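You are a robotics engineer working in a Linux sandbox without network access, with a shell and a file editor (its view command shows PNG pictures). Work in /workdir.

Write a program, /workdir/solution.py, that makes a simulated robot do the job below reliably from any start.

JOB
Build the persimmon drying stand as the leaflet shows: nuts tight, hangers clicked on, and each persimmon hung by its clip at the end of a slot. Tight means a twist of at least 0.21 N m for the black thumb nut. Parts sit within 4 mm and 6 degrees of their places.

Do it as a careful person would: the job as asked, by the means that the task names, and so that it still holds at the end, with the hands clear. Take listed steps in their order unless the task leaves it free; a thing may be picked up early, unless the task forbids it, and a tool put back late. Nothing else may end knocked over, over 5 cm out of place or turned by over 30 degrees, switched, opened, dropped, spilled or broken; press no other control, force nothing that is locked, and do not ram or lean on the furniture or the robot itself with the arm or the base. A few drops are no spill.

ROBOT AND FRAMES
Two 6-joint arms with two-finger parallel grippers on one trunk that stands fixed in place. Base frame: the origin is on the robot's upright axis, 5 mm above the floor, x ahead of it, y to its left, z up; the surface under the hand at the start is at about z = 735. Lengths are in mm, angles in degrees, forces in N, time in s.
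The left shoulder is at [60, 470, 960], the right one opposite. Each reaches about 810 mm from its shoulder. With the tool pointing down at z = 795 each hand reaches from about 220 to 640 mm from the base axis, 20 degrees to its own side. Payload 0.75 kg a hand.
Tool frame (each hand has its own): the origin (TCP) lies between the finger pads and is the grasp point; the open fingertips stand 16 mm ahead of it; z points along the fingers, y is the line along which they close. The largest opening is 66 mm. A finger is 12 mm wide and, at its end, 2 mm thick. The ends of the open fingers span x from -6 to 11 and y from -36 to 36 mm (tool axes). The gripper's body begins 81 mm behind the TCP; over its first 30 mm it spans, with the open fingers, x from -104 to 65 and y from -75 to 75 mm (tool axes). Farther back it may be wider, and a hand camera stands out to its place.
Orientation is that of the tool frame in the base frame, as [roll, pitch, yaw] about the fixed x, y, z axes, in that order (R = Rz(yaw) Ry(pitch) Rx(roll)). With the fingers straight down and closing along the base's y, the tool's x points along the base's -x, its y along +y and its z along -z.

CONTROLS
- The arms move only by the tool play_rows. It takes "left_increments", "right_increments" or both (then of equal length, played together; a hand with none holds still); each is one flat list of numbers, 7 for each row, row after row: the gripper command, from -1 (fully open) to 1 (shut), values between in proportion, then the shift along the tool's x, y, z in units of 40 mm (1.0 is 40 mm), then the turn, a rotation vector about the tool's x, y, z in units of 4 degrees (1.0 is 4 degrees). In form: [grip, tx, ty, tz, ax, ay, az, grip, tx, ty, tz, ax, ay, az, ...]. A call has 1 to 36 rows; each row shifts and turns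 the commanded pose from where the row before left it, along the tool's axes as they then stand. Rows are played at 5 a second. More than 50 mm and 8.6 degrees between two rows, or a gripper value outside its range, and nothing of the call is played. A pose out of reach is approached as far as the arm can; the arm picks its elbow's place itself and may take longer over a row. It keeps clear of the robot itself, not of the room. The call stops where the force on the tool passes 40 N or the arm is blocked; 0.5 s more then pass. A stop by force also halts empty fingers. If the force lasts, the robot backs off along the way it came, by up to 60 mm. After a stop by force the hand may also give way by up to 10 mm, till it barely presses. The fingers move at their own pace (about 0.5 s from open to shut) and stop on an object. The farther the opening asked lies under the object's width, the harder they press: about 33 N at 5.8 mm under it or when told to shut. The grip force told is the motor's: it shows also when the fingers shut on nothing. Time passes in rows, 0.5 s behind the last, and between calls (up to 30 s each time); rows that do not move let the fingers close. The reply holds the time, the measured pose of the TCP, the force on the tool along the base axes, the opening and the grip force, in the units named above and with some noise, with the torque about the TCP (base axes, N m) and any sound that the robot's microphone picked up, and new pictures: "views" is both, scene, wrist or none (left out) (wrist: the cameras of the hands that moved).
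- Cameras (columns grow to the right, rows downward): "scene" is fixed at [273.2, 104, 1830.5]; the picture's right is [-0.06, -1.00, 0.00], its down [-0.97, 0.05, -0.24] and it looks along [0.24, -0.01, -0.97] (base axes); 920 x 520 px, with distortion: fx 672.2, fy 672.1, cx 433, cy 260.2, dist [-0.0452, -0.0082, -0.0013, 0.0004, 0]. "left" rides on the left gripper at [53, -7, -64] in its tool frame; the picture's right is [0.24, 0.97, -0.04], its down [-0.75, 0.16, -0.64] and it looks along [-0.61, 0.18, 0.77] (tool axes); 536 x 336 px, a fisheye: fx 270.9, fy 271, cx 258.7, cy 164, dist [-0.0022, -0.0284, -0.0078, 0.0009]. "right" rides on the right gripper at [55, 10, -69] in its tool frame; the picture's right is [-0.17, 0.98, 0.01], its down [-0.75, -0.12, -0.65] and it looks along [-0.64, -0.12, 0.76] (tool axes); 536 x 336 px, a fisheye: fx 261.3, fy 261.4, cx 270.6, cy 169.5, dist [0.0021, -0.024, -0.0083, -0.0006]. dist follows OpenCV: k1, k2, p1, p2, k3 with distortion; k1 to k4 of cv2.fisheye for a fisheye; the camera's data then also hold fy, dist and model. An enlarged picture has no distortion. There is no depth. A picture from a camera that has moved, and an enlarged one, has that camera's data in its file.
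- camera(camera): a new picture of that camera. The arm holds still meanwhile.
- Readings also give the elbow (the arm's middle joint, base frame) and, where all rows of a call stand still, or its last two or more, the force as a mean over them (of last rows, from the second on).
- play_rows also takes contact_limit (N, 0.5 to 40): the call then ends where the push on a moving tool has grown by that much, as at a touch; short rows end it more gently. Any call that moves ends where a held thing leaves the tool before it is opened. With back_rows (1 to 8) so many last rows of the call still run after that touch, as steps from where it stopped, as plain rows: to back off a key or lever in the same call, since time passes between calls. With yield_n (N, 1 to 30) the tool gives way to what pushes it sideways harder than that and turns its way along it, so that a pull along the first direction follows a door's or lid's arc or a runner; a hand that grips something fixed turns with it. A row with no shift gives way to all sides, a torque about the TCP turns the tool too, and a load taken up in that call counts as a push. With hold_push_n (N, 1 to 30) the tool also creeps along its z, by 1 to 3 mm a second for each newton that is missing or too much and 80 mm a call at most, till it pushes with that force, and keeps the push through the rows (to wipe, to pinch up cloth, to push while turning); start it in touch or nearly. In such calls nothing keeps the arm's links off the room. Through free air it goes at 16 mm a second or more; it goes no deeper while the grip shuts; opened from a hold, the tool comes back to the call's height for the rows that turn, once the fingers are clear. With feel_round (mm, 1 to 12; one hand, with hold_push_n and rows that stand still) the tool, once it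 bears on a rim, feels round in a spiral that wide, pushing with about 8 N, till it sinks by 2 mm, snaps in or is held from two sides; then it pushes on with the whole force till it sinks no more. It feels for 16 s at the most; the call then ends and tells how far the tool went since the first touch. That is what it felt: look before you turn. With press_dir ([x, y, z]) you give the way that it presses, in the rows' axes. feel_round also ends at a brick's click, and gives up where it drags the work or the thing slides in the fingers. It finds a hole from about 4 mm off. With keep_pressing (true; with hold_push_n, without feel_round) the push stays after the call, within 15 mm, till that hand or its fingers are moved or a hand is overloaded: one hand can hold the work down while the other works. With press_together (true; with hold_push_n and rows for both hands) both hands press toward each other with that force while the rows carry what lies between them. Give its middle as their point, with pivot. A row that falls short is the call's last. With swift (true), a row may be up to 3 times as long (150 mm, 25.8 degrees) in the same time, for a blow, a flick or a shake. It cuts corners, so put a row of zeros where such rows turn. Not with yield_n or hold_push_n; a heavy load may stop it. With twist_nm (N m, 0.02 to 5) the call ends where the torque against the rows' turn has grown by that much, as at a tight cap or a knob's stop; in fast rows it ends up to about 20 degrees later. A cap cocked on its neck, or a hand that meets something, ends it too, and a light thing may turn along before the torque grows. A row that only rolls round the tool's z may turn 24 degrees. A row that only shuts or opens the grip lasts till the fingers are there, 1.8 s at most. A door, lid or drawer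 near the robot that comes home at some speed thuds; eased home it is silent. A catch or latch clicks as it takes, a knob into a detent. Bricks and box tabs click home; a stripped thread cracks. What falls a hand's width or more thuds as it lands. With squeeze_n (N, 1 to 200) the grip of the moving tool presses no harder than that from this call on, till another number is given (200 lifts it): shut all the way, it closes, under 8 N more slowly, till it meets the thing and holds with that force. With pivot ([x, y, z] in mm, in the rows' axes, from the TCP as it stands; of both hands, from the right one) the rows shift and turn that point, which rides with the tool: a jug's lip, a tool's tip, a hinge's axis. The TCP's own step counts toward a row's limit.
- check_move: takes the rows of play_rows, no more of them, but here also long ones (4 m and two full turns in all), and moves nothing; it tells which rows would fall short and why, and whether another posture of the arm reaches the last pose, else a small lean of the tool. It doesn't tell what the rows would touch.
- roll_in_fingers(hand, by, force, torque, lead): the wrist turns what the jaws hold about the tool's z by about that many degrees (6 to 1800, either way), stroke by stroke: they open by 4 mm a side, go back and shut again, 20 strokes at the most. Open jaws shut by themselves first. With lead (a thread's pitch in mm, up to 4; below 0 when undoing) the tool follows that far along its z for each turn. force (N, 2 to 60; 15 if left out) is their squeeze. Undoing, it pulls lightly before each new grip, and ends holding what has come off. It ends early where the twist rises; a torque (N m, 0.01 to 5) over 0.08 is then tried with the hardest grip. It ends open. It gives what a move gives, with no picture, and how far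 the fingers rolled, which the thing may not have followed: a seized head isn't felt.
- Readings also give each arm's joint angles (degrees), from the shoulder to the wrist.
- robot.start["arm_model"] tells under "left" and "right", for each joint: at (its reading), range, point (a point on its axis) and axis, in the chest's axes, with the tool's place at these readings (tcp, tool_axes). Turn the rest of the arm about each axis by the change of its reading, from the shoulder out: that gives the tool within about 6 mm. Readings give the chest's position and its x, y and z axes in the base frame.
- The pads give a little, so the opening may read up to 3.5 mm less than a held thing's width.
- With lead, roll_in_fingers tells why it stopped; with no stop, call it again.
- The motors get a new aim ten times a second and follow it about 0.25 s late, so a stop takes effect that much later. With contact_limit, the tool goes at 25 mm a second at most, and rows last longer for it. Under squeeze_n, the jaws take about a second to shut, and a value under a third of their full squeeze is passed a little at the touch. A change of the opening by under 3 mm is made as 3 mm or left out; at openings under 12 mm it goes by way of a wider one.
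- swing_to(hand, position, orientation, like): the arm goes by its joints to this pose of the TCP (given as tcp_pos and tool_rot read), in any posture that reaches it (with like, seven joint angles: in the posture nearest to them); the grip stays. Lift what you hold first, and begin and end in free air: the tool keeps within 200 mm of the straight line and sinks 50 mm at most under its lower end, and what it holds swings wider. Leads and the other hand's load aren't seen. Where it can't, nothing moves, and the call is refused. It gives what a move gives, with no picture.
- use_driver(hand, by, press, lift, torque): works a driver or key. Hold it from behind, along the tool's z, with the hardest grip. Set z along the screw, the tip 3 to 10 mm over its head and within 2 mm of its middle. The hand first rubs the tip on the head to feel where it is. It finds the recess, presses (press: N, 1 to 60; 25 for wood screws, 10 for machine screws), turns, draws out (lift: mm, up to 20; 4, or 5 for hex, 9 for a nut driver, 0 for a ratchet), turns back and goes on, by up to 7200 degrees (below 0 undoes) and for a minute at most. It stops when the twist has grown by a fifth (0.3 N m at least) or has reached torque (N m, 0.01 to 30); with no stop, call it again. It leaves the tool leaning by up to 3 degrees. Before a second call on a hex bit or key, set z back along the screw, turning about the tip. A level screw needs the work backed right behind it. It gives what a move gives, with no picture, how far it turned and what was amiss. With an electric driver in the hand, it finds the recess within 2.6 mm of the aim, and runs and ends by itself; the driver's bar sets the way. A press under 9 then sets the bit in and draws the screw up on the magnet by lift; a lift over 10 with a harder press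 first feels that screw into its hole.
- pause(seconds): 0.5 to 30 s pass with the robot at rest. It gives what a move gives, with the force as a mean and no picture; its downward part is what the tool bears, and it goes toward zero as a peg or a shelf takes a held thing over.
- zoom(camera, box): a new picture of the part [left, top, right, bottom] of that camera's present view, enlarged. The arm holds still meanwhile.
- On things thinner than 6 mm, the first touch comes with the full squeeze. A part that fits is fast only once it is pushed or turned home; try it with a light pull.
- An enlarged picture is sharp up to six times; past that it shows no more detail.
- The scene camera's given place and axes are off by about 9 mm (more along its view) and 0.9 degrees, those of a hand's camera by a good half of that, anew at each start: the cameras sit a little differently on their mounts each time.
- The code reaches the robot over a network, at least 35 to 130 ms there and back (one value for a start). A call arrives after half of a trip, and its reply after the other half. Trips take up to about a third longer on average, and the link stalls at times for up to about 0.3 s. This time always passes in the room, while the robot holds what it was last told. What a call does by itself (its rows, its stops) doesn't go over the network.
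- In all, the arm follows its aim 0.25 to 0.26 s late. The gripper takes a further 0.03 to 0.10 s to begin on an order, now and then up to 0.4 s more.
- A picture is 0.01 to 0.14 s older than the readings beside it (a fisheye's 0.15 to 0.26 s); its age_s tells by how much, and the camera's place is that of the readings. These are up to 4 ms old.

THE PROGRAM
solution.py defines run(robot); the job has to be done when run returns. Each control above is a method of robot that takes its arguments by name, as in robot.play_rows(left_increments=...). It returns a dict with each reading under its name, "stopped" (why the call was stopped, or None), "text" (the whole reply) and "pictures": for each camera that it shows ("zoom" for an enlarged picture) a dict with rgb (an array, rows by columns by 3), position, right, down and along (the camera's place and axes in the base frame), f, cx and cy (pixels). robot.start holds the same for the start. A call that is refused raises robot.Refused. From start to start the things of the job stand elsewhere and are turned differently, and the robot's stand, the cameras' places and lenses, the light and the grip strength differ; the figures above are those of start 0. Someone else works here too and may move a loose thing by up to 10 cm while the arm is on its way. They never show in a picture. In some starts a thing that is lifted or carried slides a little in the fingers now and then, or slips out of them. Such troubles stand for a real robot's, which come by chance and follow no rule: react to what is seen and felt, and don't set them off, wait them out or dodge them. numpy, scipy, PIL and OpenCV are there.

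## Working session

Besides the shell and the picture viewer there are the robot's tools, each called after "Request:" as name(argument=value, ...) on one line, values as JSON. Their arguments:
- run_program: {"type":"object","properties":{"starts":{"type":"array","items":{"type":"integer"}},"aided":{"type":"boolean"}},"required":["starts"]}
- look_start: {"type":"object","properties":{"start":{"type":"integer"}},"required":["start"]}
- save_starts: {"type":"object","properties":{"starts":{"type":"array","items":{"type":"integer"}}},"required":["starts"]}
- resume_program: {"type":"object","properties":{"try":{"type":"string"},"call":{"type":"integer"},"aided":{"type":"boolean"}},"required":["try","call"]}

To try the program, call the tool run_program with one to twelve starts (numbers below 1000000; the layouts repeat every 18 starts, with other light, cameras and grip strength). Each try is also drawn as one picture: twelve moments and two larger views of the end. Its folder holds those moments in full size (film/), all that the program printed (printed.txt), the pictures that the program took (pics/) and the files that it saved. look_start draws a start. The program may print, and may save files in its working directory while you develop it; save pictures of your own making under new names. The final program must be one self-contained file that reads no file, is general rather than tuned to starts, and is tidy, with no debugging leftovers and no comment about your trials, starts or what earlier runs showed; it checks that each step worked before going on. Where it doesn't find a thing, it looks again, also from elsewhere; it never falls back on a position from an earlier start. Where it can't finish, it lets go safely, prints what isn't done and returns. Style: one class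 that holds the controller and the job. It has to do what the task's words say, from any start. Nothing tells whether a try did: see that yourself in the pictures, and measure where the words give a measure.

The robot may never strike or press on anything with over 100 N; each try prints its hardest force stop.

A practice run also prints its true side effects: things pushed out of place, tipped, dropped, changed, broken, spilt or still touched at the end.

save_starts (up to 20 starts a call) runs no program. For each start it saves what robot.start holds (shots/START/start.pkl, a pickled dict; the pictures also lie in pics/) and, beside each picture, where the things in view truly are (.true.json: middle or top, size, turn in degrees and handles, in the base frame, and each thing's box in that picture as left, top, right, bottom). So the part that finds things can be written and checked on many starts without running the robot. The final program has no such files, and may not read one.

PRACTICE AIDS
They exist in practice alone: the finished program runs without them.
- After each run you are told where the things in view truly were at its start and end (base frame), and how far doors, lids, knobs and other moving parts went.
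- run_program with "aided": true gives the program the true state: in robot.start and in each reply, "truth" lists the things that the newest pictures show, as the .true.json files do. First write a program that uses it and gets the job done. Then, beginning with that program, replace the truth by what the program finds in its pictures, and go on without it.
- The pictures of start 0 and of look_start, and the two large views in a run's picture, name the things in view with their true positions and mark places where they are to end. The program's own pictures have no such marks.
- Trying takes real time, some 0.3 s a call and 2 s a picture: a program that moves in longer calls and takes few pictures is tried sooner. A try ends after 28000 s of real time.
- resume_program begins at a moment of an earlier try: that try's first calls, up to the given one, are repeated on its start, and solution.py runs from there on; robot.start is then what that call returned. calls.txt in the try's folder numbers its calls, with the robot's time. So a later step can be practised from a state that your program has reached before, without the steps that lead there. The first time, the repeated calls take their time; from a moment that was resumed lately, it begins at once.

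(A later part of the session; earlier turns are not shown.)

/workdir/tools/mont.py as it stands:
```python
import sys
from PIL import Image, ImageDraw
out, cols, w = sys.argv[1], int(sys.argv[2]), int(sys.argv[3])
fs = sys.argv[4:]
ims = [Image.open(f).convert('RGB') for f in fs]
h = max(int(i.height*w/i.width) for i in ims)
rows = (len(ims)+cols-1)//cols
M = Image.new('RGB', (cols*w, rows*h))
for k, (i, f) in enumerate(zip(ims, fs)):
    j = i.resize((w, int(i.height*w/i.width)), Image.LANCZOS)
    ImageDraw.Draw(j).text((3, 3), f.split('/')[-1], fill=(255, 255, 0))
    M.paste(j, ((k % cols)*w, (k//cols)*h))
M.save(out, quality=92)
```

Request:
run_program(starts=[1,2,3,4,5,6], aided=true)

```text
start 1: the program ran to its end; ended at 497 s after 225 calls; force stops 0; side effects: none; picture: runs/034_start1/film.png
truly, at the start (base frame, mm): drying stand sole middle [597.0, 47.0, 752.0], turned -93.0 degrees; notched beam middle [392.0, 54.0, 750.0], turned -84.0 degrees; stand post middle [560.0, -195.0, 825.0], turned 85.0 degrees; stand post middle [626.0, -200.0, 825.0], turned 171.0 degrees; peeled persimmon middle [371.0, 282.0, 778.0], turned -107.0 degrees; peeled persimmon middle [532.0, 279.0, 778.0], turned -73.0 degrees; peeled persimmon middle [606.0, 302.0, 778.0], turned -103.0 degrees; peeled persimmon middle [408.0, 408.0, 778.0], turned -122.0 degrees; peeled persimmon middle [495.0, 400.0, 778.0], turned -104.0 degrees; peeled persimmon middle [659.0, 390.0, 778.0], turned -113.0 degrees; black thumb nut middle [343.0, -75.0, 747.0], turned -73.0 degrees; black thumb nut middle [326.0, -169.0, 747.0], turned -64.0 degrees; green fruit hanger middle [378.0, -294.0, 756.0], turned 5.0 degrees; green fruit hanger middle [493.0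, -296.0, 756.0], turned 6.0 degrees; green fruit hanger middle [698.0, -363.0, 756.0], turned 16.0 degrees; post block middle [593.0, -197.0, 752.0], turned -95.0 degrees
truly, at the end (base frame, mm): drying stand sole middle [451.0, 34.0, 752.0], turned -51.0 degrees; notched beam middle [318.0, -14.0, 769.0], turned -91.0 degrees; stand post middle [560.0, -195.0, 825.0], turned 85.0 degrees; stand post middle [626.0, -200.0, 825.0], turned 171.0 degrees; peeled persimmon middle [371.0, 282.0, 778.0], turned -107.0 degrees; peeled persimmon middle [532.0, 279.0, 778.0], turned -73.0 degrees; peeled persimmon middle [606.0, 302.0, 778.0], turned -103.0 degrees; peeled persimmon middle [408.0, 408.0, 778.0], turned -122.0 degrees; peeled persimmon middle [495.0, 400.0, 778.0], turned -104.0 degrees; peeled persimmon middle [659.0, 390.0, 778.0], turned -113.0 degrees; black thumb nut middle [324.0, -223.0, 747.0], turned -37.0 degrees; black thumb nut middle [271.0, -225.0, 747.0], turned -29.0 degrees; green fruit hanger middle [378.0, -294.0, 756.0], turned 5.0 degrees; green fruit hanger middle [493.0, -296.0, 756.0], turned 6.0 degrees; green fruit hanger middle [698.0, -363.0, 756.0], turned 16.0 degrees

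start 2: the program ran to its end; ended at 1862 s after 1095 calls; force stops 0; side effects: none; picture: runs/034_start2/film.png
truly, at the start (base frame, mm): drying stand sole middle [594.0, 92.0, 746.0], turned -101.0 degrees; notched beam middle [395.0, 34.0, 744.0], turned -84.0 degrees; stand post middle [625.0, -180.0, 815.0], turned 98.0 degrees; stand post middle [687.0, -170.0, 815.0], turned 98.0 degrees; peeled persimmon middle [412.0, 307.0, 770.0], turned -105.0 degrees; peeled persimmon middle [486.0, 338.0, 770.0], turned -83.0 degrees; peeled persimmon middle [636.0, 320.0, 770.0], turned -98.0 degrees; peeled persimmon middle [274.0, 381.0, 770.0], turned -64.0 degrees; peeled persimmon middle [433.0, 407.0, 770.0], turned -104.0 degrees; peeled persimmon middle [492.0, 446.0, 770.0], turned -89.0 degrees; black thumb nut middle [524.0, -205.0, 741.0], turned -96.0 degrees; black thumb nut middle [543.0, -132.0, 741.0], turned -92.0 degrees; green fruit hanger middle [480.0, -374.0, 749.0], turned 9.0 degrees; green fruit hanger middle [572.0, -333.0, 749.0], turned 11.0 degrees; green fruit hanger middle [678.0, -328.0, 749.0], turned -23.0 degrees
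truly, at the end (base frame, mm): drying stand sole middle [362.0, 2.0, 746.0], turned -91.0 degrees; notched beam middle [363.0, 3.0, 872.0], turned -91.0 degrees; stand post middle [359.0, -130.0, 815.0], turned 88.0 degrees; stand post middle [365.0, 134.0, 815.0], turned 178.0 degrees; peeled persimmon middle [409.0, -69.0, 856.0], turned 124.0 degrees; peeled persimmon middle [411.0, 1.0, 856.0], turned -169.0 degrees; peeled persimmon middle [412.0, 72.0, 856.0], turned -136.0 degrees; peeled persimmon middle [313.0, -66.0, 857.0], turned -22.0 degrees; peeled persimmon middle [221.0, 72.0, 761.0], turned -111.0 degrees; peeled persimmon middle [315.0, 3.0, 857.0], turned 165.0 degrees; black thumb nut middle [360.0, -130.0, 891.0], turned -83.0 degrees; black thumb nut middle [366.0, 134.0, 891.0], turned -62.0 degrees; green fruit hanger middle [361.0, -68.0, 880.0], turned -91.0 degrees; green fruit hanger middle [363.0, 3.0, 880.0], turned 89.0 degrees; green fruit hanger middle [364.0, 73.0, 880.0], turned 88.0 degrees

start 3: the program ran to its end; ended at 594 s after 224 calls; force stops 0; side effects: none; picture: runs/034_start3/film.png
truly, at the start (base frame, mm): drying stand sole middle [596.0, -65.0, 754.0], turned -108.0 degrees; notched beam middle [375.0, -30.0, 752.0], turned -121.0 degrees; stand post middle [494.0, -320.0, 822.0], turned 75.0 degrees; stand post middle [553.0, -336.0, 822.0], turned 161.0 degrees; peeled persimmon middle [373.0, 181.0, 778.0], turned -103.0 degrees; peeled persimmon middle [482.0, 175.0, 778.0], turned -71.0 degrees; peeled persimmon middle [671.0, 149.0, 778.0], turned -94.0 degrees; peeled persimmon middle [496.0, 302.0, 778.0], turned -142.0 degrees; peeled persimmon middle [576.0, 272.0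, 778.0], turned -69.0 degrees; peeled persimmon middle [702.0, 250.0, 778.0], turned -95.0 degrees; black thumb nut middle [426.0, -266.0, 749.0], turned -99.0 degrees; black thumb nut middle [299.0, -298.0, 749.0], turned -129.0 degrees; green fruit hanger middle [370.0, -451.0, 757.0], turned 24.0 degrees; green fruit hanger middle [455.0, -444.0, 757.0], turned 6.0 degrees; green fruit hanger middle [572.0, -494.0, 757.0], turned 37.0 degrees; post block middle [524.0, -328.0, 754.0], turned -105.0 degrees
truly, at the end (base frame, mm): drying stand sole middle [596.0, -65.0, 754.0], turned -108.0 degrees; notched beam middle [544.0, -49.0, 777.0], turned -108.0 degrees; stand post middle [494.0, -320.0, 822.0], turned 75.0 degrees; stand post middle [553.0, -336.0, 822.0], turned 161.0 degrees; peeled persimmon middle [346.0, 223.0, 778.0], turned -50.0 degrees; peeled persimmon middle [496.0, 199.0, 778.0], turned -70.0 degrees; peeled persimmon middle [671.0, 149.0, 778.0], turned -94.0 degrees; peeled persimmon middle [496.0, 302.0, 778.0], turned -142.0 degrees; peeled persimmon middle [576.0, 272.0, 778.0], turned -69.0 degrees; peeled persimmon middle [702.0, 250.0, 778.0], turned -95.0 degrees; black thumb nut middle [426.0, -266.0, 749.0], turned -99.0 degrees; black thumb nut middle [299.0, -298.0, 749.0], turned -129.0 degrees; green fruit hanger middle [370.0, -451.0, 757.0], turned 24.0 degrees; green fruit hanger middle [455.0, -444.0, 757.0], turned 6.0 degrees; green fruit hanger middle [572.0, -494.0, 757.0], turned 37.0 degrees

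start 4: the program ran to its end; ended at 484 s after 225 calls; force stops 0; side effects: none; picture: runs/034_start4/film.png
truly, at the start (base frame, mm): drying stand sole middle [576.0, -50.0, 753.0], turned -81.0 degrees; notched beam middle [427.0, -115.0, 751.0], turned -70.0 degrees; stand post middle [673.0, -271.0, 820.0], turned 100.0 degrees; stand post middle [733.0, -262.0, 820.0], turned 98.0 degrees; peeled persimmon middle [369.0, 188.0, 776.0], turned -97.0 degrees; peeled persimmon middle [463.0, 172.0, 776.0], turned -81.0 degrees; peeled persimmon middle [552.0, 176.0, 776.0], turned -72.0 degrees; peeled persimmon middle [309.0, 257.0, 776.0], turned -53.0 degrees; peeled persimmon middle [385.0, 267.0, 776.0], turned -84.0 degrees; peeled persimmon middle [575.0, 326.0, 776.0], turned -68.0 degrees; black thumb nut middle [535.0, -265.0, 748.0], turned -57.0 degrees; black thumb nut middle [434.0, -338.0, 748.0], turned -51.0 degrees; green fruit hanger middle [571.0, -445.0, 756.0], turned 21.0 degrees; green fruit hanger middle [649.0, -402.0, 756.0], turned 11.0 degrees; green fruit hanger middle [759.0, -414.0, 756.0], turned 53.0 degrees; post block middle [703.0, -266.0, 753.0], turned -82.0 degrees
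truly, at the end (base frame, mm): drying stand sole middle [576.0, -50.0, 753.0], turned -81.0 degrees; notched beam middle [521.0, -57.0, 776.0], turned -81.0 degrees; stand post middle [673.0, -271.0, 820.0], turned 100.0 degrees; stand post middle [733.0, -262.0, 820.0], turned 98.0 degrees; peeled persimmon middle [472.0, 250.0, 776.0], turned -51.0 degrees; peeled persimmon middle [546.0, 250.0, 776.0], turned -66.0 degrees; peeled persimmon middle [595.0, 203.0, 776.0], turned -70.0 degrees; peeled persimmon middle [309.0, 257.0, 776.0], turned -53.0 degrees; peeled persimmon middle [385.0, 267.0, 776.0], turned -84.0 degrees; peeled persimmon middle [575.0, 326.0, 776.0], turned -68.0 degrees; black thumb nut middle [535.0, -265.0, 748.0], turned -57.0 degrees; black thumb nut middle [434.0, -338.0, 748.0], turned -51.0 degrees; green fruit hanger middle [571.0, -445.0, 756.0], turned 21.0 degrees; green fruit hanger middle [649.0, -402.0, 756.0], turned 11.0 degrees; green fruit hanger middle [759.0, -414.0, 756.0], turned 53.0 degrees

start 5: the program ran to its end; ended at 1541 s after 1096 calls; force stops 0; side effects: none; picture: runs/034_start5/film.png
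truly, at the start (base frame, mm): drying stand sole middle [568.0, -9.0, 758.0], turned -100.0 degrees; notched beam middle [430.0, -6.0, 756.0], turned -96.0 degrees; stand post middle [516.0, -259.0, 834.0], turned 86.0 degrees; stand post middle [584.0, -264.0, 834.0], turned 86.0 degrees; peeled persimmon middle [355.0, 150.0, 785.0], turned -108.0 degrees; peeled persimmon middle [529.0, 245.0, 785.0], turned -104.0 degrees; peeled persimmon middle [630.0, 206.0, 785.0], turned -82.0 degrees; peeled persimmon middle [324.0, 256.0, 785.0], turned -136.0 degrees; peeled persimmon middle [523.0, 356.0, 785.0], turned -99.0 degrees; peeled persimmon middle [640.0, 324.0, 785.0], turned -73.0 degrees; black thumb nut middle [312.0, -91.0, 753.0], turned -79.0 degrees; black thumb nut middle [320.0, -194.0, 753.0], turned -90.0 degrees; green fruit hanger middle [419.0, -421.0, 762.0], turned 21.0 degrees; green fruit hanger middle [521.0, -403.0, 762.0], turned -2.0 degrees; green fruit hanger middle [655.0, -344.0, 762.0], turned 0.0 degrees; post block middle [550.0, -262.0, 758.0], turned -94.0 degrees
truly, at the end (base frame, mm): drying stand sole middle [370.0, -1.0, 758.0], turned -91.0 degrees; notched beam middle [369.0, -1.0, 896.0], turned -91.0 degrees; stand post middle [369.0, -145.0, 834.0], turned 179.0 degrees; stand post middle [371.0, 144.0, 834.0], turned 89.0 degrees; peeled persimmon middle [421.0, -77.0, 879.0], turned -33.0 degrees; peeled persimmon middle [422.0, -1.0, 879.0], turned -170.0 degrees; peeled persimmon middle [316.0, -76.0, 879.0], turned -112.0 degrees; peeled persimmon middle [422.0, 75.0, 879.0], turned -92.0 degrees; peeled persimmon middle [317.0, 0.0, 879.0], turned 175.0 degrees; peeled persimmon middle [318.0, 77.0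, 879.0], turned -85.0 degrees; black thumb nut middle [371.0, 144.0, 916.0], turned 122.0 degrees; black thumb nut middle [369.0, -145.0, 916.0], turned -169.0 degrees; green fruit hanger middle [369.0, -77.0, 904.0], turned -91.0 degrees; green fruit hanger middle [369.0, -1.0, 904.0], turned 89.0 degrees; green fruit hanger middle [370.0, 76.0, 904.0], turned 89.0 degrees

start 6: the program ran to its end; ended at 1487 s after 1035 calls; force stops 0; side effects: none; picture: runs/034_start6/film.png
truly, at the start (base frame, mm): drying stand sole middle [543.0, 73.0, 752.0], turned -88.0 degrees; notched beam middle [385.0, -13.0, 750.0], turned -105.0 degrees; stand post middle [501.0, -206.0, 819.0], turned 103.0 degrees; stand post middle [560.0, -193.0, 819.0], turned 103.0 degrees; peeled persimmon middle [430.0, 286.0, 776.0], turned -71.0 degrees; peeled persimmon middle [533.0, 310.0, 776.0], turned -71.0 degrees; peeled persimmon middle [669.0, 319.0, 776.0], turned -104.0 degrees; peeled persimmon middle [417.0, 407.0, 776.0], turned -87.0 degrees; peeled persimmon middle [516.0, 402.0, 776.0], turned -109.0 degrees; peeled persimmon middle [692.0, 405.0, 776.0], turned -102.0 degrees; black thumb nut middle [323.0, -54.0, 748.0], turned -76.0 degrees; black thumb nut middle [468.0, -298.0, 748.0], turned -76.0 degrees; green fruit hanger middle [381.0, -237.0, 756.0], turned -21.0 degrees; green fruit hanger middle [677.0, -331.0, 756.0], turned 2.0 degrees; green fruit hanger middle [535.0, -328.0, 756.0], turned 4.0 degrees; post block middle [530.0, -200.0, 752.0], turned -77.0 degrees
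truly, at the end (base frame, mm): drying stand sole middle [353.0, 9.0, 752.0], turned -91.0 degrees; notched beam middle [353.0, 9.0, 874.0], turned -91.0 degrees; stand post middle [351.0, -118.0, 819.0], turned 88.0 degrees; stand post middle [355.0, 136.0, 819.0], turned 88.0 degrees; peeled persimmon middle [398.0, -59.0, 859.0], turned -176.0 degrees; peeled persimmon middle [399.0, 8.0, 859.0], turned -117.0 degrees; peeled persimmon middle [307.0, 9.0, 859.0], turned -101.0 degrees; peeled persimmon middle [400.0, 75.0, 859.0], turned 169.0 degrees; peeled persimmon middle [306.0, -59.0, 859.0], turned 145.0 degrees; peeled persimmon middle [308.0, 76.0, 859.0], turned -102.0 degrees; black thumb nut middle [351.0, -118.0, 891.0], turned 26.0 degrees; black thumb nut middle [355.0, 136.0, 891.0], turned 132.0 degrees; green fruit hanger middle [352.0, -59.0, 881.0], turned -91.0 degrees; green fruit hanger middle [354.0, 76.0, 881.0], turned 89.0 degrees; green fruit hanger middle [353.0, 9.0, 881.0], turned 89.0 degrees
```

```bash
cd /workdir; for k in 1 3 4; do echo == $k; grep -E "SURVEY|GRASP|TROUBLE|FIND|FOUND|Error|line " runs/034_start$k/log.txt | sed 's/.*\(\[ *[0-9]* *[0-9]*\] [A-Z]\)/\1/' | cut -c1-200; done
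```

```text
== 1
[ 182   110] SURVEY 16 1.03 [-2.5 -2.5 -1.6 0.0 0.1]
[ 203   110] GRASP nut 2 right lean 15 w 29.36 [341 -77 737]
[ 230   172] GRASP nut 1 right lean 20 w 29.36 [323 -171 737]
[ 253   202] GRASP beam left lean 30 w 28.84 [391 53 737]
[ 305   262] TROUBLE the sole is not where it was
[ 361   309] TROUBLE the sole is not where it was
[ 405   355] TROUBLE the sole is not where it was
[ 453   401] TROUBLE the sole is not where it was
[ 543   488] TROUBLE the sole did not follow the fingers
== 3
[ 175   109] SURVEY 16 0.96 [-2.3 1.0 0.6 0.0 0.0]
[ 199   109] GRASP persimmon 6 left lean 5 w 14.4 [372 181 742]
[ 204   136] TROUBLE the persimmon 6 is not where it was
[ 220   145] FIND persimmon 6
[ 593   297] FOUND persimmon 6 [343.9 135.2 742.0] 0.01 [-1.1 1.2 0.7 0.0 0.0]
[ 594   297] GRASP persimmon 6 left lean 10 w 14.4 [344 135 742]
[ 631   360] GRASP persimmon 5 left lean 5 w 14.4 [481 176 742]
[ 655   389] GRASP beam right lean 25 w 26.88 [374 -29 742]
[ 702   447] TROUBLE the sole is not where it was
[ 744   493] TROUBLE the sole is not where it was
[ 786   538] TROUBLE the sole is not where it was
[ 827   583] TROUBLE the sole is not where it was
== 4
[ 194   110] SURVEY 16 0.95 [-1.0 -0.3 -1.3 0.0 0.1]
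[ 213   110] GRASP persimmon 6 left lean 5 w 14.25 [367 187 739]
[ 239   167] GRASP persimmon 5 left lean 5 w 14.25 [462 172 739]
[ 263   200] GRASP persimmon 2 left lean 15 w 14.25 [551 176 739]
[ 287   229] GRASP beam right lean 30 w 26.6 [428 -115 739]
[ 340   291] TROUBLE the sole is not where it was
[ 394   337] TROUBLE the sole is not where it was
[ 439   383] TROUBLE the sole is not where it was
[ 486   428] TROUBLE the sole is not where it was
[ 530   474] TROUBLE the sole is not where it was
```

```bash
cd /workdir; for k in 2 5 6; do echo == $k; grep -E "SURVEY|CONFIRM|TROUBLE|FIND|FOUND|Error|line |REPLY" runs/034_start$k/log.txt | sed 's/.*\(\[ *[0-9]* *[0-9]*\] [A-Z]\)/\1/' | cut -c1-160; done
```

```text
== 2
[ 197   112] SURVEY 16 0.98 [-0.8 4.8 -1.5 0.2 0.0] persimmon 3[-3.8 -1.0 0.7 -0.2 0.0] persimmon 5[-3.8 -0.5 0.8 -0.2 -0.0] persimmon 6[-3.7 -1.2 0.8 -0.2 -0.0
[ 428   357] TROUBLE the nut 2 cannot be brought to its place
[ 524   463] CONFIRM ('post', -1) [0.1 0.1 0.9] [0.0 0.0 0.0]
[ 562   505] CONFIRM ('post', 1) [0.2 -0.3 1.3] [0.0 -0.0 0.0]
[ 617   565] CONFIRM ('beam',) [0.1 -0.0 0.6] [0.0 0.0 -0.0]
[1094  1007] REPLY {'heard': 'snap'}
[1103  1012] CONFIRM ('hanger', -1) [0.1 0.5 0.1] [-0.0 0.2 -0.0]
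[1149  1060] REPLY {'heard': 'snap'}
[1158  1064] CONFIRM ('hanger', 0) [0.0 -0.2 0.2] [-0.1 -0.0 -0.2]
[1206  1115] REPLY {'heard': 'snap'}
[1213  1120] CONFIRM ('hanger', 1) [-0.0 0.4 0.3] [0.0 0.2 -0.3]
[1278  1189] CONFIRM ('persimmon', -1, 1) [0.2 -0.1 1.6] [-0.1 0.5 -0.1]
[1333  1248] CONFIRM ('persimmon', 0, 1) [0.4 -0.6 1.7] [0.4 0.7 0.3]
[1398  1316] CONFIRM ('persimmon', 1, 1) [0.0 0.2 1.7] [-0.0 0.4 -0.3]
[1465  1380] CONFIRM ('persimmon', -1, -1) [-0.5 0.3 1.8] [-0.1 1.2 -0.3]
[1495  1416] REPLY {'stopped': 'stopped in row 29 (left hand): the held thing left the tool; the commanded pose is now the measured one', 'heard': 'thud', 'stop
[1495  1416] TROUBLE the arm was stopped: stopped in row 29 (left hand): the held thing left the tool; the commanded pose is now the measured one
[1504  1424] FIND persimmon 6
[1646  1461] FOUND persimmon 6 [465.5 376.5 796.1] 115.0 [-9.9 -40.0 10.4 0.0 115.0]
[1722  1542] CONFIRM ('persimmon', 0, -1) [-0.3 -0.7 2.1] [-0.5 0.1 0.5]
[1732  1560] TROUBLE the persimmon 6 is not where it was
[1743  1572] FIND persimmon 6
[2079  1751] FOUND persimmon 6 [183.1 90.1 759.3] 89.99 [-3.0 4.9 -1.7 0.0 -0.0]
[3761  1751] TROUBLE the persimmon 6 cannot be brought to its place
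[5431  1797] TROUBLE the persimmon 6 cannot be brought to its place
[7079  1829] TROUBLE the persimmon 6 cannot be brought to its place
[8707  1862] TROUBLE the persimmon 6 cannot be brought to its place
== 5
[ 171   110] SURVEY 16 1.07 [-7.1 3.4 -1.9 0.2 0.1]
[ 514   488] TROUBLE the post 2 does not go into its socket
[ 563   531] CONFIRM ('post', -1) [0.3 0.1 1.0] [-0.1 0.1 -0.2]
[ 610   584] CONFIRM ('post', 1) [0.1 0.0 1.3] [-0.1 -0.2 -0.1]
[ 655   632] CONFIRM ('beam',) [0.7 -0.9 0.8] [-0.3 0.2 0.1]
[1120  1050] REPLY {'heard': 'snap'}
[1127  1055] CONFIRM ('hanger', -1) [-0.1 -0.8 0.3] [-0.0 0.3 -0.2]
[1170  1102] REPLY {'heard': 'snap'}
[1179  1107] CONFIRM ('hanger', 0) [0.0 -0.4 0.3] [0.1 0.3 -0.1]
[1222  1152] REPLY {'heard': 'snap'}
[1232  1156] CONFIRM ('hanger', 1) [-0.0 -0.5 0.3] [0.2 0.2 -0.3]
[1294  1218] CONFIRM ('persimmon', -1, 1) [0.4 0.7 1.8] [-0.3 -0.2 -0.2]
[1357  1282] CONFIRM ('persimmon', 0, 1) [0.3 0.2 2.0] [0.5 -0.5 0.2]
[1417  1341] CONFIRM ('persimmon', 1, 1) [0.1 -0.6 1.7] [-0.8 0.6 -0.0]
[1483  1405] CONFIRM ('persimmon', -1, -1) [-0.8 0.3 1.9] [-0.5 0.7 -0.3]
[1553  1467] CONFIRM ('persimmon', 0, -1) [-0.3 -0.3 1.9] [-0.0 0.5 0.1]
[1622  1533] CONFIRM ('persimmon', 1, -1) [-0.4 -0.1 1.9] [-0.3 0.3 0.1]
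== 6
[ 190   110] SURVEY 16 0.94 [5.0 -5.1 -1.2 0.0 0.1]
[ 461   398] CONFIRM ('post', -1) [0.2 0.2 1.2] [0.0 -0.1 -0.2]
[ 509   451] CONFIRM ('post', 1) [0.1 0.2 0.7] [-0.0 -0.1 0.1]
[ 558   507] CONFIRM ('beam',) [0.0 -0.5 0.6] [-0.3 0.2 0.0]
[1071   955] REPLY {'heard': 'snap'}
[1079   960] CONFIRM ('hanger', -1) [0.1 0.4 0.2] [0.1 0.2 -0.0]
[1133  1012] REPLY {'heard': 'snap'}
[1142  1017] CONFIRM ('hanger', 0) [0.0 -0.5 0.3] [0.1 0.2 -0.0]
[1205  1076] REPLY {'heard': 'snap'}
[1214  1081] CONFIRM ('hanger', 1) [0.0 -0.4 0.1] [-0.1 0.2 0.2]
[1285  1148] CONFIRM ('persimmon', -1, 1) [0.4 0.1 1.6] [0.1 0.4 0.3]
[1342  1206] CONFIRM ('persimmon', 0, 1) [0.5 0.2 1.7] [0.5 0.2 -0.2]
[1399  1268] CONFIRM ('persimmon', 1, 1) [0.3 -0.6 1.2] [-0.2 0.3 0.1]
[1466  1338] CONFIRM ('persimmon', -1, -1) [-0.3 -0.3 1.6] [-0.2 -0.9 -0.3]
[1533  1408] CONFIRM ('persimmon', 0, -1) [-0.3 -0.0 1.6] [0.5 0.3 -0.0]
[1606  1478] CONFIRM ('persimmon', 1, -1) [-0.3 -0.6 1.8] [0.6 -0.0 0.0]
```

```bash
cd /workdir; for k in 1 3 4; do grep -B1 -E "TROUBLE the sole" runs/034_start$k/log.txt | grep -v TROUBLE | cut -c1-200; done; grep -B3 -A3 "does not go into" runs/034_start5/log.txt | cut -c1-400
```

```text
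sole@52l:0.00 sole@52l:0.00 [ 305   262] look
--
sole@60l:0.00 sole@60l:0.00 [ 361   309] look
--
sole@68l:0.00 sole@68l:0.00 [ 405   355] look
--
sole@76l:0.00 sole@76l:0.00 [ 453   401] look
--
sole@86s,87l,88r:0.00 sole@86s,87l,88r:0.00 beam@86s,87l,88r:0.00 beam@86s,87l,88r:0.00 [ 543   488] look
sole@68l:0.00 sole@68l:0.00 [ 702   447] look
--
sole@76l:0.00 sole@76l:0.00 [ 744   493] look
--
sole@84l:0.00 sole@84l:0.00 [ 786   538] look
--
sole@92l:0.00 sole@92l:0.00 [ 827   583] look
sole@58l:0.00 sole@58l:0.00 [ 340   291] look
--
sole@66l:0.00 sole@66l:0.00 [ 394   337] look
--
sole@74l:0.00 sole@74l:0.00 [ 439   383] look
--
sole@82l:0.00 sole@82l:0.00 [ 486   428] look
--
sole@90l:0.00 sole@90l:0.00 [ 530   474] look
post 2@84r,85l:0.85 post 2@84r,85l:0.00 sole@84r,85l:0.64 sole@84r,85l:0.00 [ 494   467] look post 2 d[-0.2 0.1 0.0]0.2 e[-6.3 4.8 -1.4 -0.2 0.3] sole d[-0.6 0.0 0.0]0.0 e[-10.6 4.7 -1.5 -0.1 0.1]
[ 498   472] creep 6 [-0.0 -0.8 0.4] 0.2
[ 514   488] push 10 23.01 [-0.4 1.3 -23.2]
[ 514   488] TROUBLE the post 2 does not go into its socket
[ 514   488] CK trouble261 261
post 2@86l,87r:0.75 post 2@86l,87r:0.00 [ 524   499] look post 2 d[1.7 -0.1 -0.3]1.6 e[-6.6 4.3 -1.1 0.5 -0.4]
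[ 536   504] refreshed
```

View /workdir/runs/034_start2/film.png

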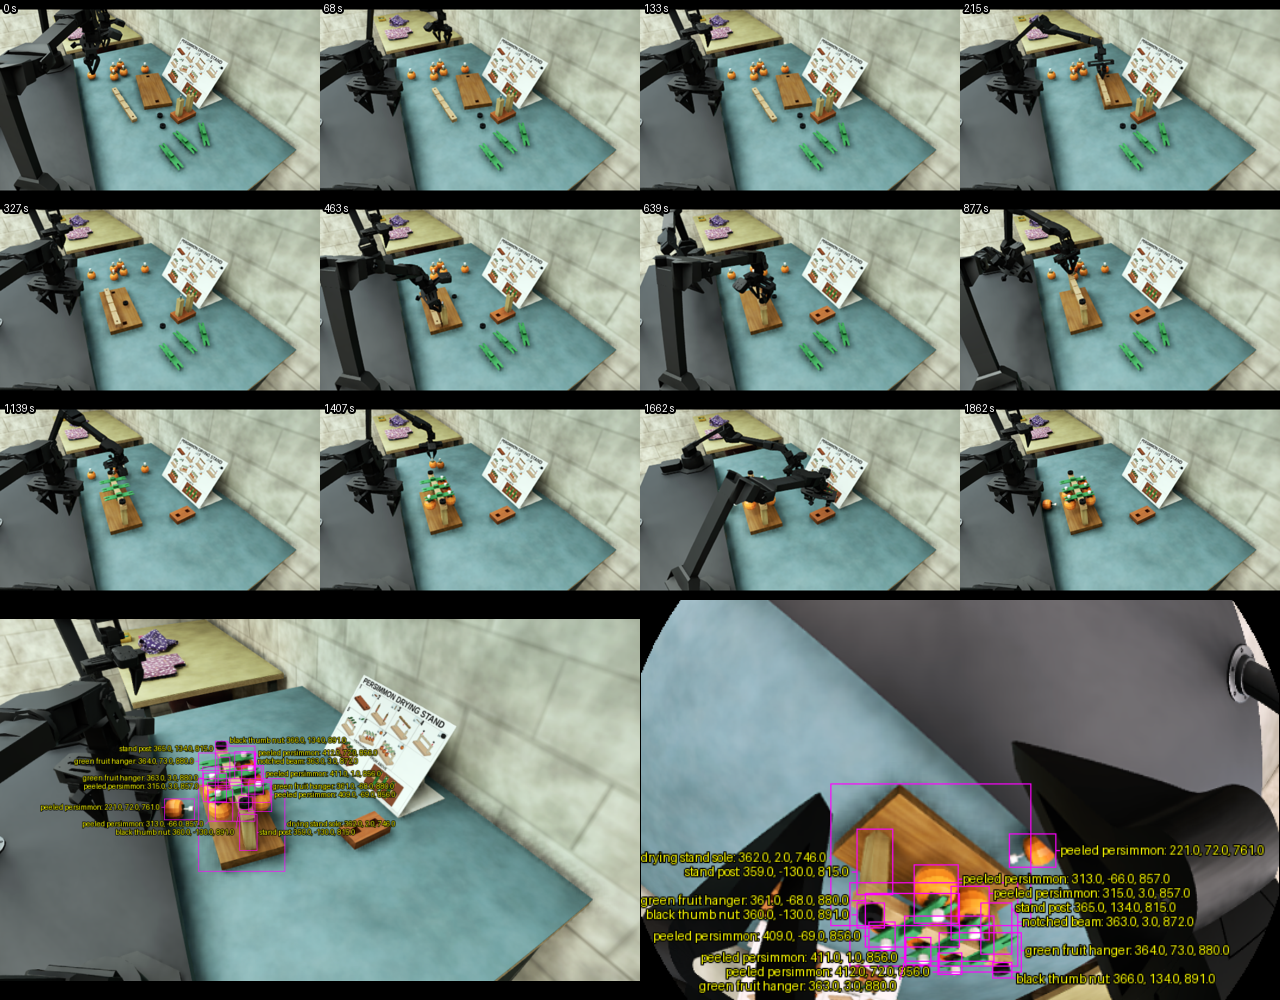

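```bash
cd /workdir; python3 tools/mont.py tmp/a.jpg 3 520 runs/034_start1/ov_052.jpg runs/034_start3/ov_068.jpg runs/034_start4/ov_058.jpg runs/034_start1/ov_084.jpg runs/034_start1/ov_085.jpg runs/034_start5/ov_084.jpg
```

```text
(no output)
```

View /workdir/tmp/a.jpg

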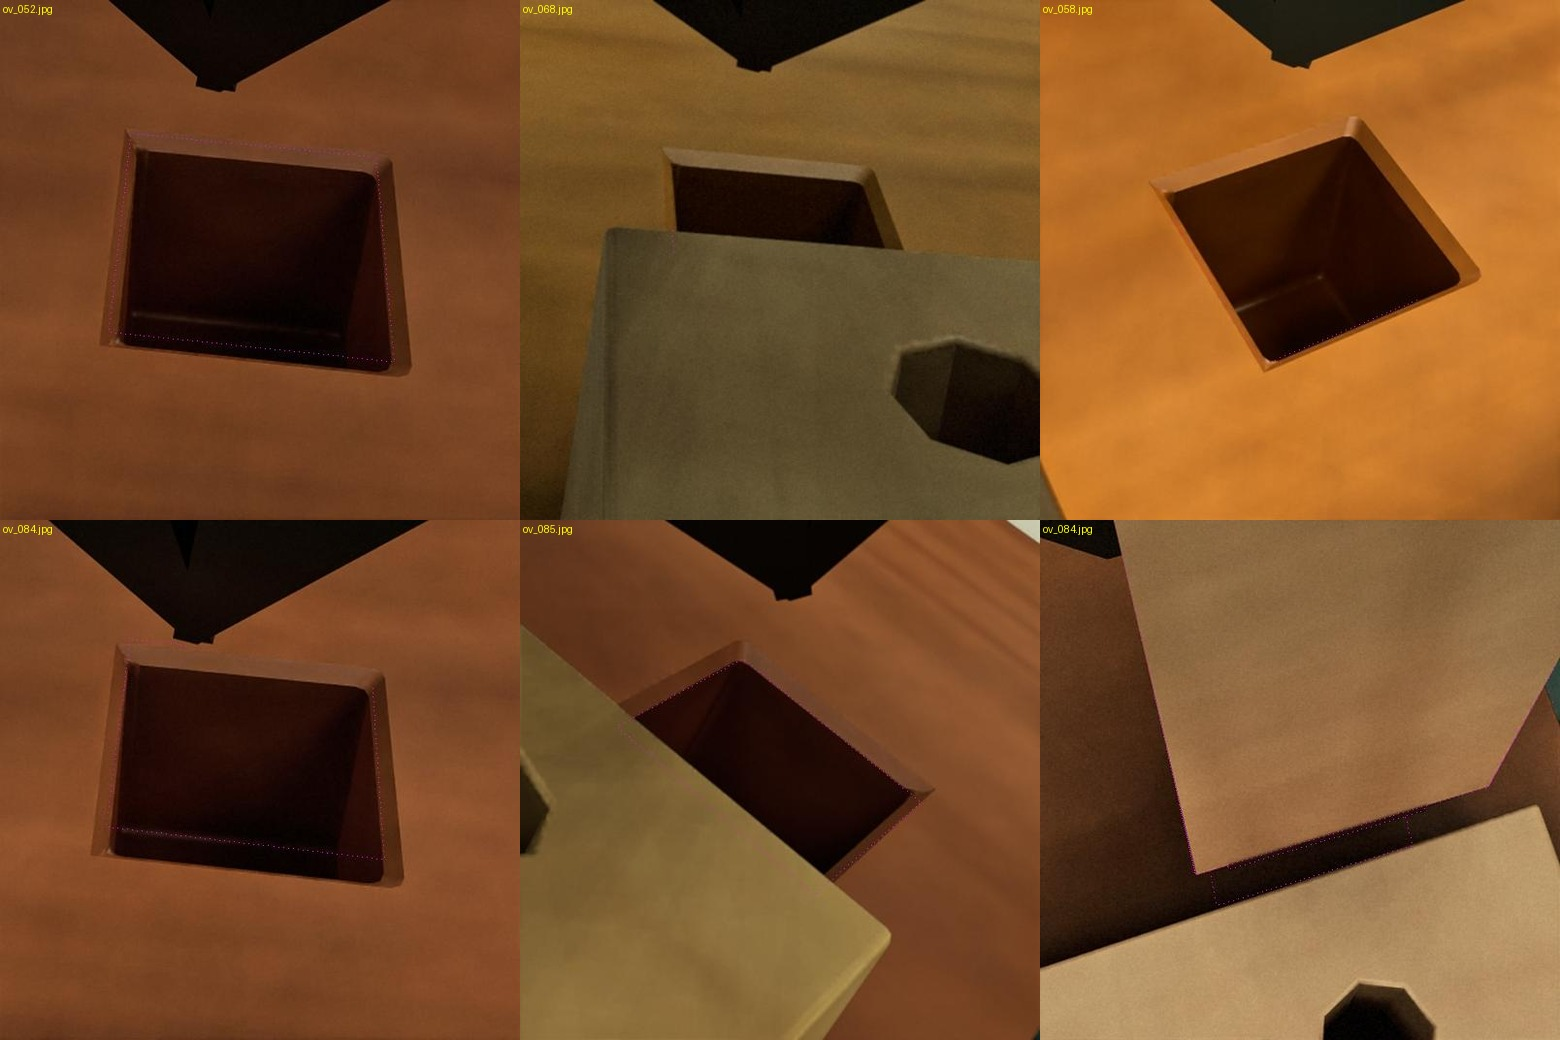

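```bash
cd /workdir; tail -12 runs/034_start1/log.txt | cut -c1-300; tail -14 runs/034_start1/lags.txt | cut -c1-150; for k in 2 5 6; do grep -E "beam@.*s,.*l,.*r" runs/034_start$k/log.txt | head -2 | cut -c1-300;  done; tail -12 runs/034_start1/calls.txt | cut -c1-150
```

```text
sole@76l:0.00 sole@76l:0.00 [ 453   401] look
[ 453   401] TROUBLE the sole is not where it was
[ 453   401] CK trouble184 184
[ 473   420] refreshed
sole@84l:0.70 sole@84l:0.00 [ 495   447] look sole d[1.1 -0.4 -0.1]0.8 e[0.2 -3.2 -2.6 -1.3 0.0]
sole@85r:0.76 sole@85r:0.00 [ 496   447] look sole d[-0.1 -0.1 0.0]0.0 e[0.1 -3.3 -2.6 -1.3 0.0]
[ 513   460] settle 1 [1.2 -0.3 -0.8] [-0.4 -0.6 -0.0] 0.17
[ 525   472] settle 8 [0.1 -1.6 -5.8] [-0.9 -1.5 -4.8] 0.6
sole@86s,87l,88r:0.00 sole@86s,87l,88r:0.00 beam@86s,87l,88r:0.00 beam@86s,87l,88r:0.00 [ 543   488] look
[ 543   488] TROUBLE the sole did not follow the fingers
[ 543   488] CK trouble223 223
[ 547   497] CK end 225
-1 46.53 58.72 55.4 -43.98 48.14 22.02 -0.33 1.11 0.42 0.75 0.53 -0.13 8.1 12.4 14.2 -0.08 0.61 -0.26
-1 46.54 58.68 55.53 -44.07 48.01 21.84 -0.43 1.44 0.42 1.07 0.62 -0.57 0.8 2.8 16.1 -0.07 0.5 -0.23
-1 46.51 58.69 55.38 -43.69 48.36 21.27 -0.51 1.72 0.64 0.97 0.28 -0.25 -3.8 -3.8 16.7 0.1 0.38 -0.03
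-1 46.51 58.7 55.38 -43.7 48.35 21.27 -0.6 2.03 0.75 1.02 -0.17 -0.11 -2.8 -1.1 19.2 -0.07 0.59 -0.25
-1 46.44 58.68 55.44 -43.67 48.09 21.34 -0.62 2.37 0.79 1.02 -0.1 -0.04 -0.7 1.1 20.8 -0.25 0.56 -0.17
-1 45.66 60.9 51.81 -43.54 48.47 20.43 -0.13 0.65 -0.4 0.46 0.04 -0.19 -7.6 -8.2 9.6 -0.08 0.31 -0.21
1 -48.52 34.25 96.95 3.62 48.23 -14.95 -1.45 -1.0 0.33 -1.24 -0.12 -0.21 10.5 -0.8 3.6 0.14 0.02 -0.07
-1 54.33 32.25 105.25 -17.15 35.66 4.42 0.29 -2.4 0.38 -0.06 -0.5 -0.01 6.7 7.7 -4.8 -0.16 0.0 -0.01
1 -48.62 34.26 97.12 3.04 48.13 -14.36 0.09 -0.01 -0.17 0.58 0.09 -0.59 -0.2 -0.8 2.6 0.09 0.09 0.05
-1 54.33 32.31 105.51 -17.07 35.52 4.27 -0.0 -0.06 -0.26 -0.08 0.14 0.15 -1.1 -1.6 2.1 0.13 -0.11 0.1
1 -48.76 26.49 94.47 2.63 58.24 -14.05 0.01 -2.63 -0.45 0.17 0.16 -0.08 1.1 -1.9 -4.9 -0.16 -0.13 -0.02
-1 54.29 23.62 103.6 -14.06 46.06 0.15 0.15 -2.47 -0.4 -0.08 -0.14 0.24 0.5 0.2 -6.2 0.15 -0.13 0.09
1 -66.81 -24.26 119.87 0.0 84.29 -1.81 -0.09 -1.57 0.21 -0.2 0.19 0.19 3.8 -6.6 1.3 -0.19 -0.17 -0.04
-1 66.4 -24.71 120.3 -0.1 84.52 1.51 0.53 -1.04 0.04 0.26 -0.06 0.44 2.4 6.6 2.4 0.11 -0.15 0.04
sole@48s,49l,50r:0.81 sole@48s,49l,50r:0.00 beam@48s,49l,50r:0.91 beam@48s,49l,50r:0.00 [ 352   274] look sole d[4.0 3.6 -0.1]0.2 e[-1.7 3.3 -1.6 0.0 0.1] beam d[5.8 -20.5 0.5]0.1 e[-1.5 2.9 -1.2 0.1 0.4]
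sole@66s,67l,68r:0.83 sole@66s,67l,68r:0.00 beam@66s,67l,68r:0.90 beam@66s,67l,68r:0.00 [ 394   351] look sole d[5.9 2.7 -0.1]0.1 e[-7.5 4.6 -1.6 0.7 0.0] beam d[1.0 -22.7 -0.3]0.8 e[-7.6 4.3 -1.5 0.1 0.4]
sole@48s,49l,50r:0.69 sole@48s,49l,50r:0.00 beam@48s,49l,50r:0.91 beam@48s,49l,50r:0.00 [ 336   266] look sole d[4.7 4.1 -0.0]0.3 e[5.8 -3.9 0.4 -0.1 0.1] beam d[1.8 -19.4 -0.8]0.1 e[4.8 -3.7 -0.5 -0.1 0.9]
214 470.6 s play_rows
215 471.5 s play_rows
216 473.9 s play_rows
217 480.8 s play_rows
218 481.8 s play_rows
219 484.8 s play_rows
220 487.8 s play_rows
221 487.9 s zoom
222 488.0 s zoom
223 488.1 s zoom
224 492.7 s play_rows
225 496.6 s play_rows
```

View /workdir/runs/034_start1/film.png

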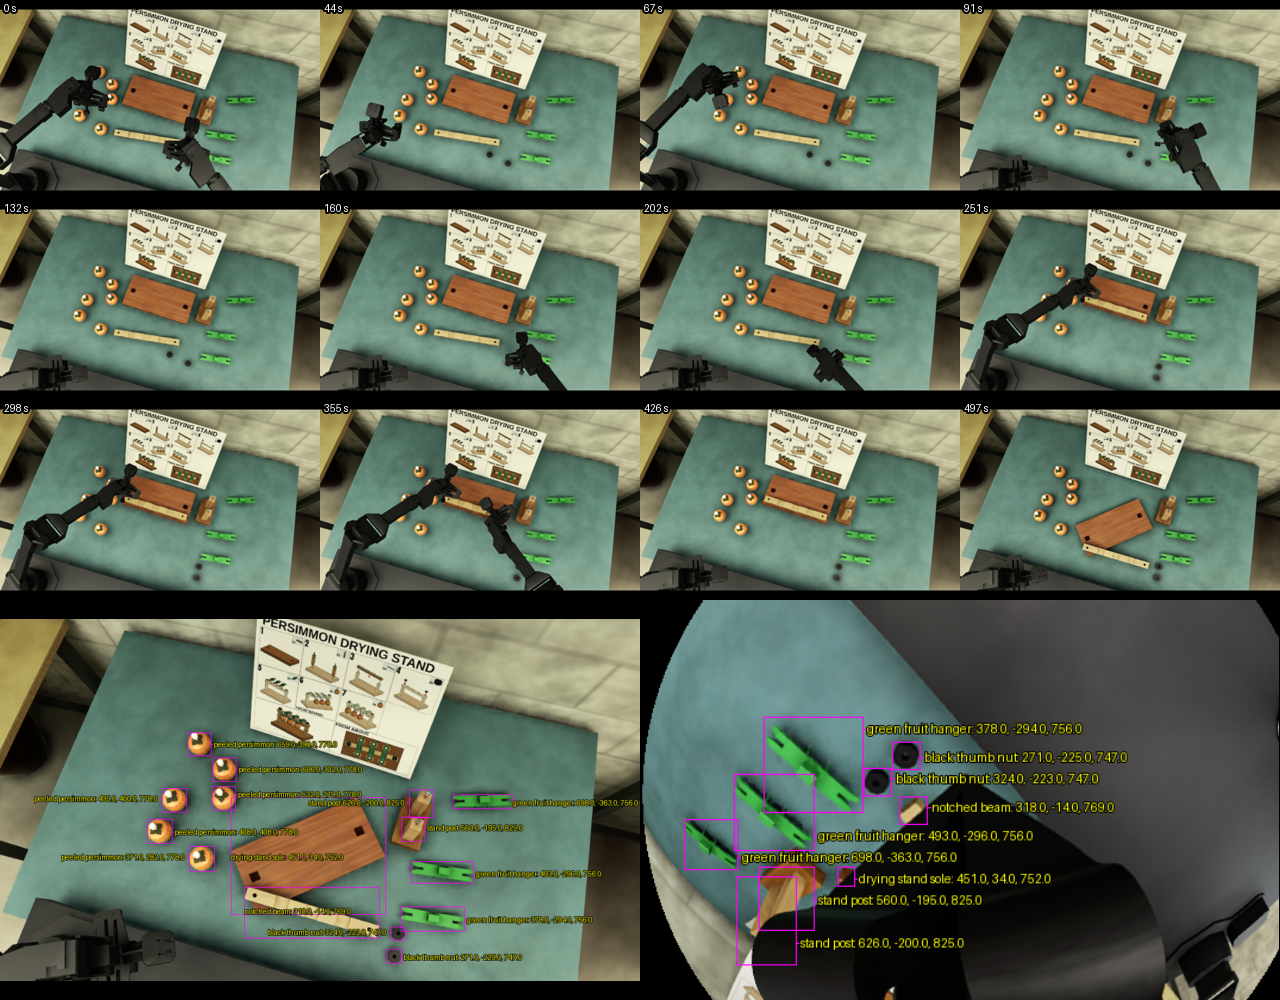

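```bash
cd /workdir; grep -B7 -m1 "REPLY {'stopped" runs/034_start2/log.txt | cut -c1-330; grep -B16 -m1 "cannot be brought" runs/034_start2/log.txt | grep -E "GRASP|push|nut 2@.*s:" | cut -c1-250;  grep -A6 -m1 "cannot be brought" runs/034_start2/log.txt | grep GRASP; cat dev/kin.py
```

```text
persimmon 4@230l,231r,232s:0.80 persimmon 4@230l,231r,232s:0.00 hanger 2@230l,231r,232s:0.78 hanger 2@230l,231r,232s:0.00 [1465  1380] look persimmon 4 d[-1.7 -0.7 -0.2]1.1 e[-1.4 2.4 -1.2 0.0 0.4] hanger 2 d[-0.0 0.0 -0.0]0.0 e[-1.6 3.7 -1.8 0.1 -0.8]
[1465  1380] CONFIRM ('persimmon', -1, -1) [-0.5 0.3 1.8] [-0.1 1.2 -0.3]
[1465  1380] CK persimmon_-1_-1 947
[1468  1380] GRASP persimmon 6 left lean 5 w 14.7 [428 410 732]
persimmon 6@233l:0.91 persimmon 6@233l:0.00 [1477  1398] look persimmon 6 d[0.2 0.4 0.0]0.5 e[-4.6 3.9 -0.2 0.0 0.1]
[1479  1402] settle 2 [1.1 0.3 -5.3] [0.6 -0.1 0.1] 0.07
persimmon 6@234l:0.83 persimmon 6@234l:0.00 [1484  1407] look persimmon 6 d[0.2 0.6 1.3]0.7 e[-4.6 3.5 -2.2 0.0 0.3]
[1495  1416] REPLY {'stopped': 'stopped in row 29 (left hand): the held thing left the tool; the commanded pose is now the measured one', 'heard': 'thud', 'stopped in row 29 (left hand)': 'the held thing left the tool; the commanded pose is now the measured one'}
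[ 367   274] GRASP nut 2 right lean 20 w 27.93 [571 -224 732]
[ 395   315] push 4 0.04 [-0.4 0.3 -0.1]
nut 2@54l,55r,56s:0.80 nut 2@54l,55r,56s:0.00 [ 400   319] look nut 2 d[0.0 0.1 0.1]1.0 e[-1.3 3.6 -0.9 -0.0 0.5]
[ 400   319] GRASP nut 2 left lean 20 w 27.93 [400 5 757]
[ 424   353] push 4 -0.57 [-2.9 3.1 0.2]
nut 2@60l,61r,62s:0.77 nut 2@60l,61r,62s:0.00 [ 428   357] look nut 2 d[0.5 -0.2 0.2]0.7 e[-2.5 3.6 -1.4 0.8 0.2]
[ 445   368] GRASP nut 2 left lean 15 w 27.93 [473 47 732]
"""Kinematic dry run of the plans on all layouts, from truth."""
from dbg import *
import json,re
def load(st):
    S=pickle.load(open(f'/workdir/shots/{st}/start.pkl','rb')); th={}
    for k in (st,st+18,st+36,st+54):
        for f in glob.glob(f'/workdir/shots/{k}/pics/*.true.json'):
            for t in json.load(open(f))['things']: 
                if all(np.linalg.norm(np.subtract(t['centre'],o['centre']))>15 for o in th.values()): th[len(th)]=t
    return S,list(th.values())
class Kin(Dbg):
    def __init__(s,st):
        S,tr=load(st); super().__init__(types.SimpleNamespace(start=S),None)
        so=[t for t in tr if 'sole' in t['name']][0]; s.scale=so['size'][0]/330; s.put('table',None,flat_pose(0,0,so['foot_top_z'][0])); s.notes=[]
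        for k,c,yaw,_ in truth_things(tr):
            n=[n for n in s.parts if kind_of(n)==k and n not in s.parent][0]; s.put(n,'table',flat_pose(*c[:2],26*s.scale*(k=='post'),yaw))
        if 'block' not in s.parent:
            a,b=(s.where(n)[:3,3] for n in s.known('post')); s.put('block','table',flat_pose(*(a+b)[:2]/2,0,np.degrees(np.arctan2(*(b-a)[1::-1]))))
        s.face('sole',90)
    def carry_over(s,name,plan,entry):
        hand,grip,width,end=plan; q0=s.angles(hand,s.where(name)@grip); q1=s.angles(hand,end)
        s.notes.append(f"{name[:2]}{hand[0].upper()}{180-tilt_of(end):.0f}({q0[2]:.0f},{q0[4]:.0f}>{q1[2]:.0f},{q1[4]:.0f})")
        s.put(name,'table',inverse(s.where('table'))@end@inverse(grip)); s.last=name
        if np.allclose(entry,LIFT): raise StopIteration
        return hand
    def set_down(s,name,places,parent='table',**k):
        try: return super().set_down(name,places,parent,**k)
        except StopIteration: s.notes[-1]='*'+s.notes[-1]; s.put(name,parent,inverse(s.where(parent))@s.where(name)); return True
    def get(s,kind,goal,entry,**k):
        try: s.carry_over(*s.within_reach(kind,goal,entry),entry)
        except RuntimeError as e:
            s.last=[n for n in s.known(kind) if n not in s.fitted.values()][0]; s.notes.append(f'FAIL {s.last} {s.where(s.last)[:2,3]}'); s.put(s.last,'table',inverse(s.where('table'))@goal)
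        s.fitted[s.last]=s.last
if __name__=='__main__':
  for st in map(int,sys.argv[1:]):
    t=time.time(); B=Kin(st); way=B.towing_way()
    try: B.clear_way(way)
    except RuntimeError as e: B.notes.append('FAIL '+str(e))
    for h in SIDE:
        P=B.towing_poses(h,way); B.notes.append(f"tow{180-tilt_of(P[0]):.0f}/{strain(B.angles(h,np.array(P))).max():.1f}/{min(B.room(B.obstacles(['sole','beam']),carry(T,PALM_SKIN)) for T in P):.0f}")
    B.put('sole','table',inverse(B.where('table'))@way[-1]); B.notes.append(f'y{way[-1][1,3]:.0f}')
    nuts=[]
    for s in (-1,1): nuts.append(B.within_reach('nut',B.seat('sole',s*SPAN,0,SOLE_TOP+POST_TOP+BEAM_TOP),30*UP,nuts)[0])
    for s in (-1,1): B.get('post',B.seat('sole',s*SPAN,0,SOLE_TOP),41*UP)
    B.get('beam',B.seat('sole',0,0,SOLE_TOP+POST_TOP),50*UP); B.face('beam',90)
    for s in (-1,1): B.get('nut',B.seat('beam',s*SPAN,0,BEAM_TOP),30*UP,straight=True)
    for k in (-1,0,1): B.get('hanger',B.seat('beam',k*PITCH,0,NOTCH_FLOOR-PLATE_LOW,90),35*UP)
    for s in (-1,1):
        for k in (-1,0,1): B.get('persimmon',B.seat('beam',k*PITCH,s*49,NOTCH_FLOOR+4-HEAD_LOW+4),-s*68*X+30*UP)
    print(st,round(time.time()-t),*[n if st==0 or n[0] in '*Fty' or n[:2]=='po' else n.split('(')[0] for n in B.notes])
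```

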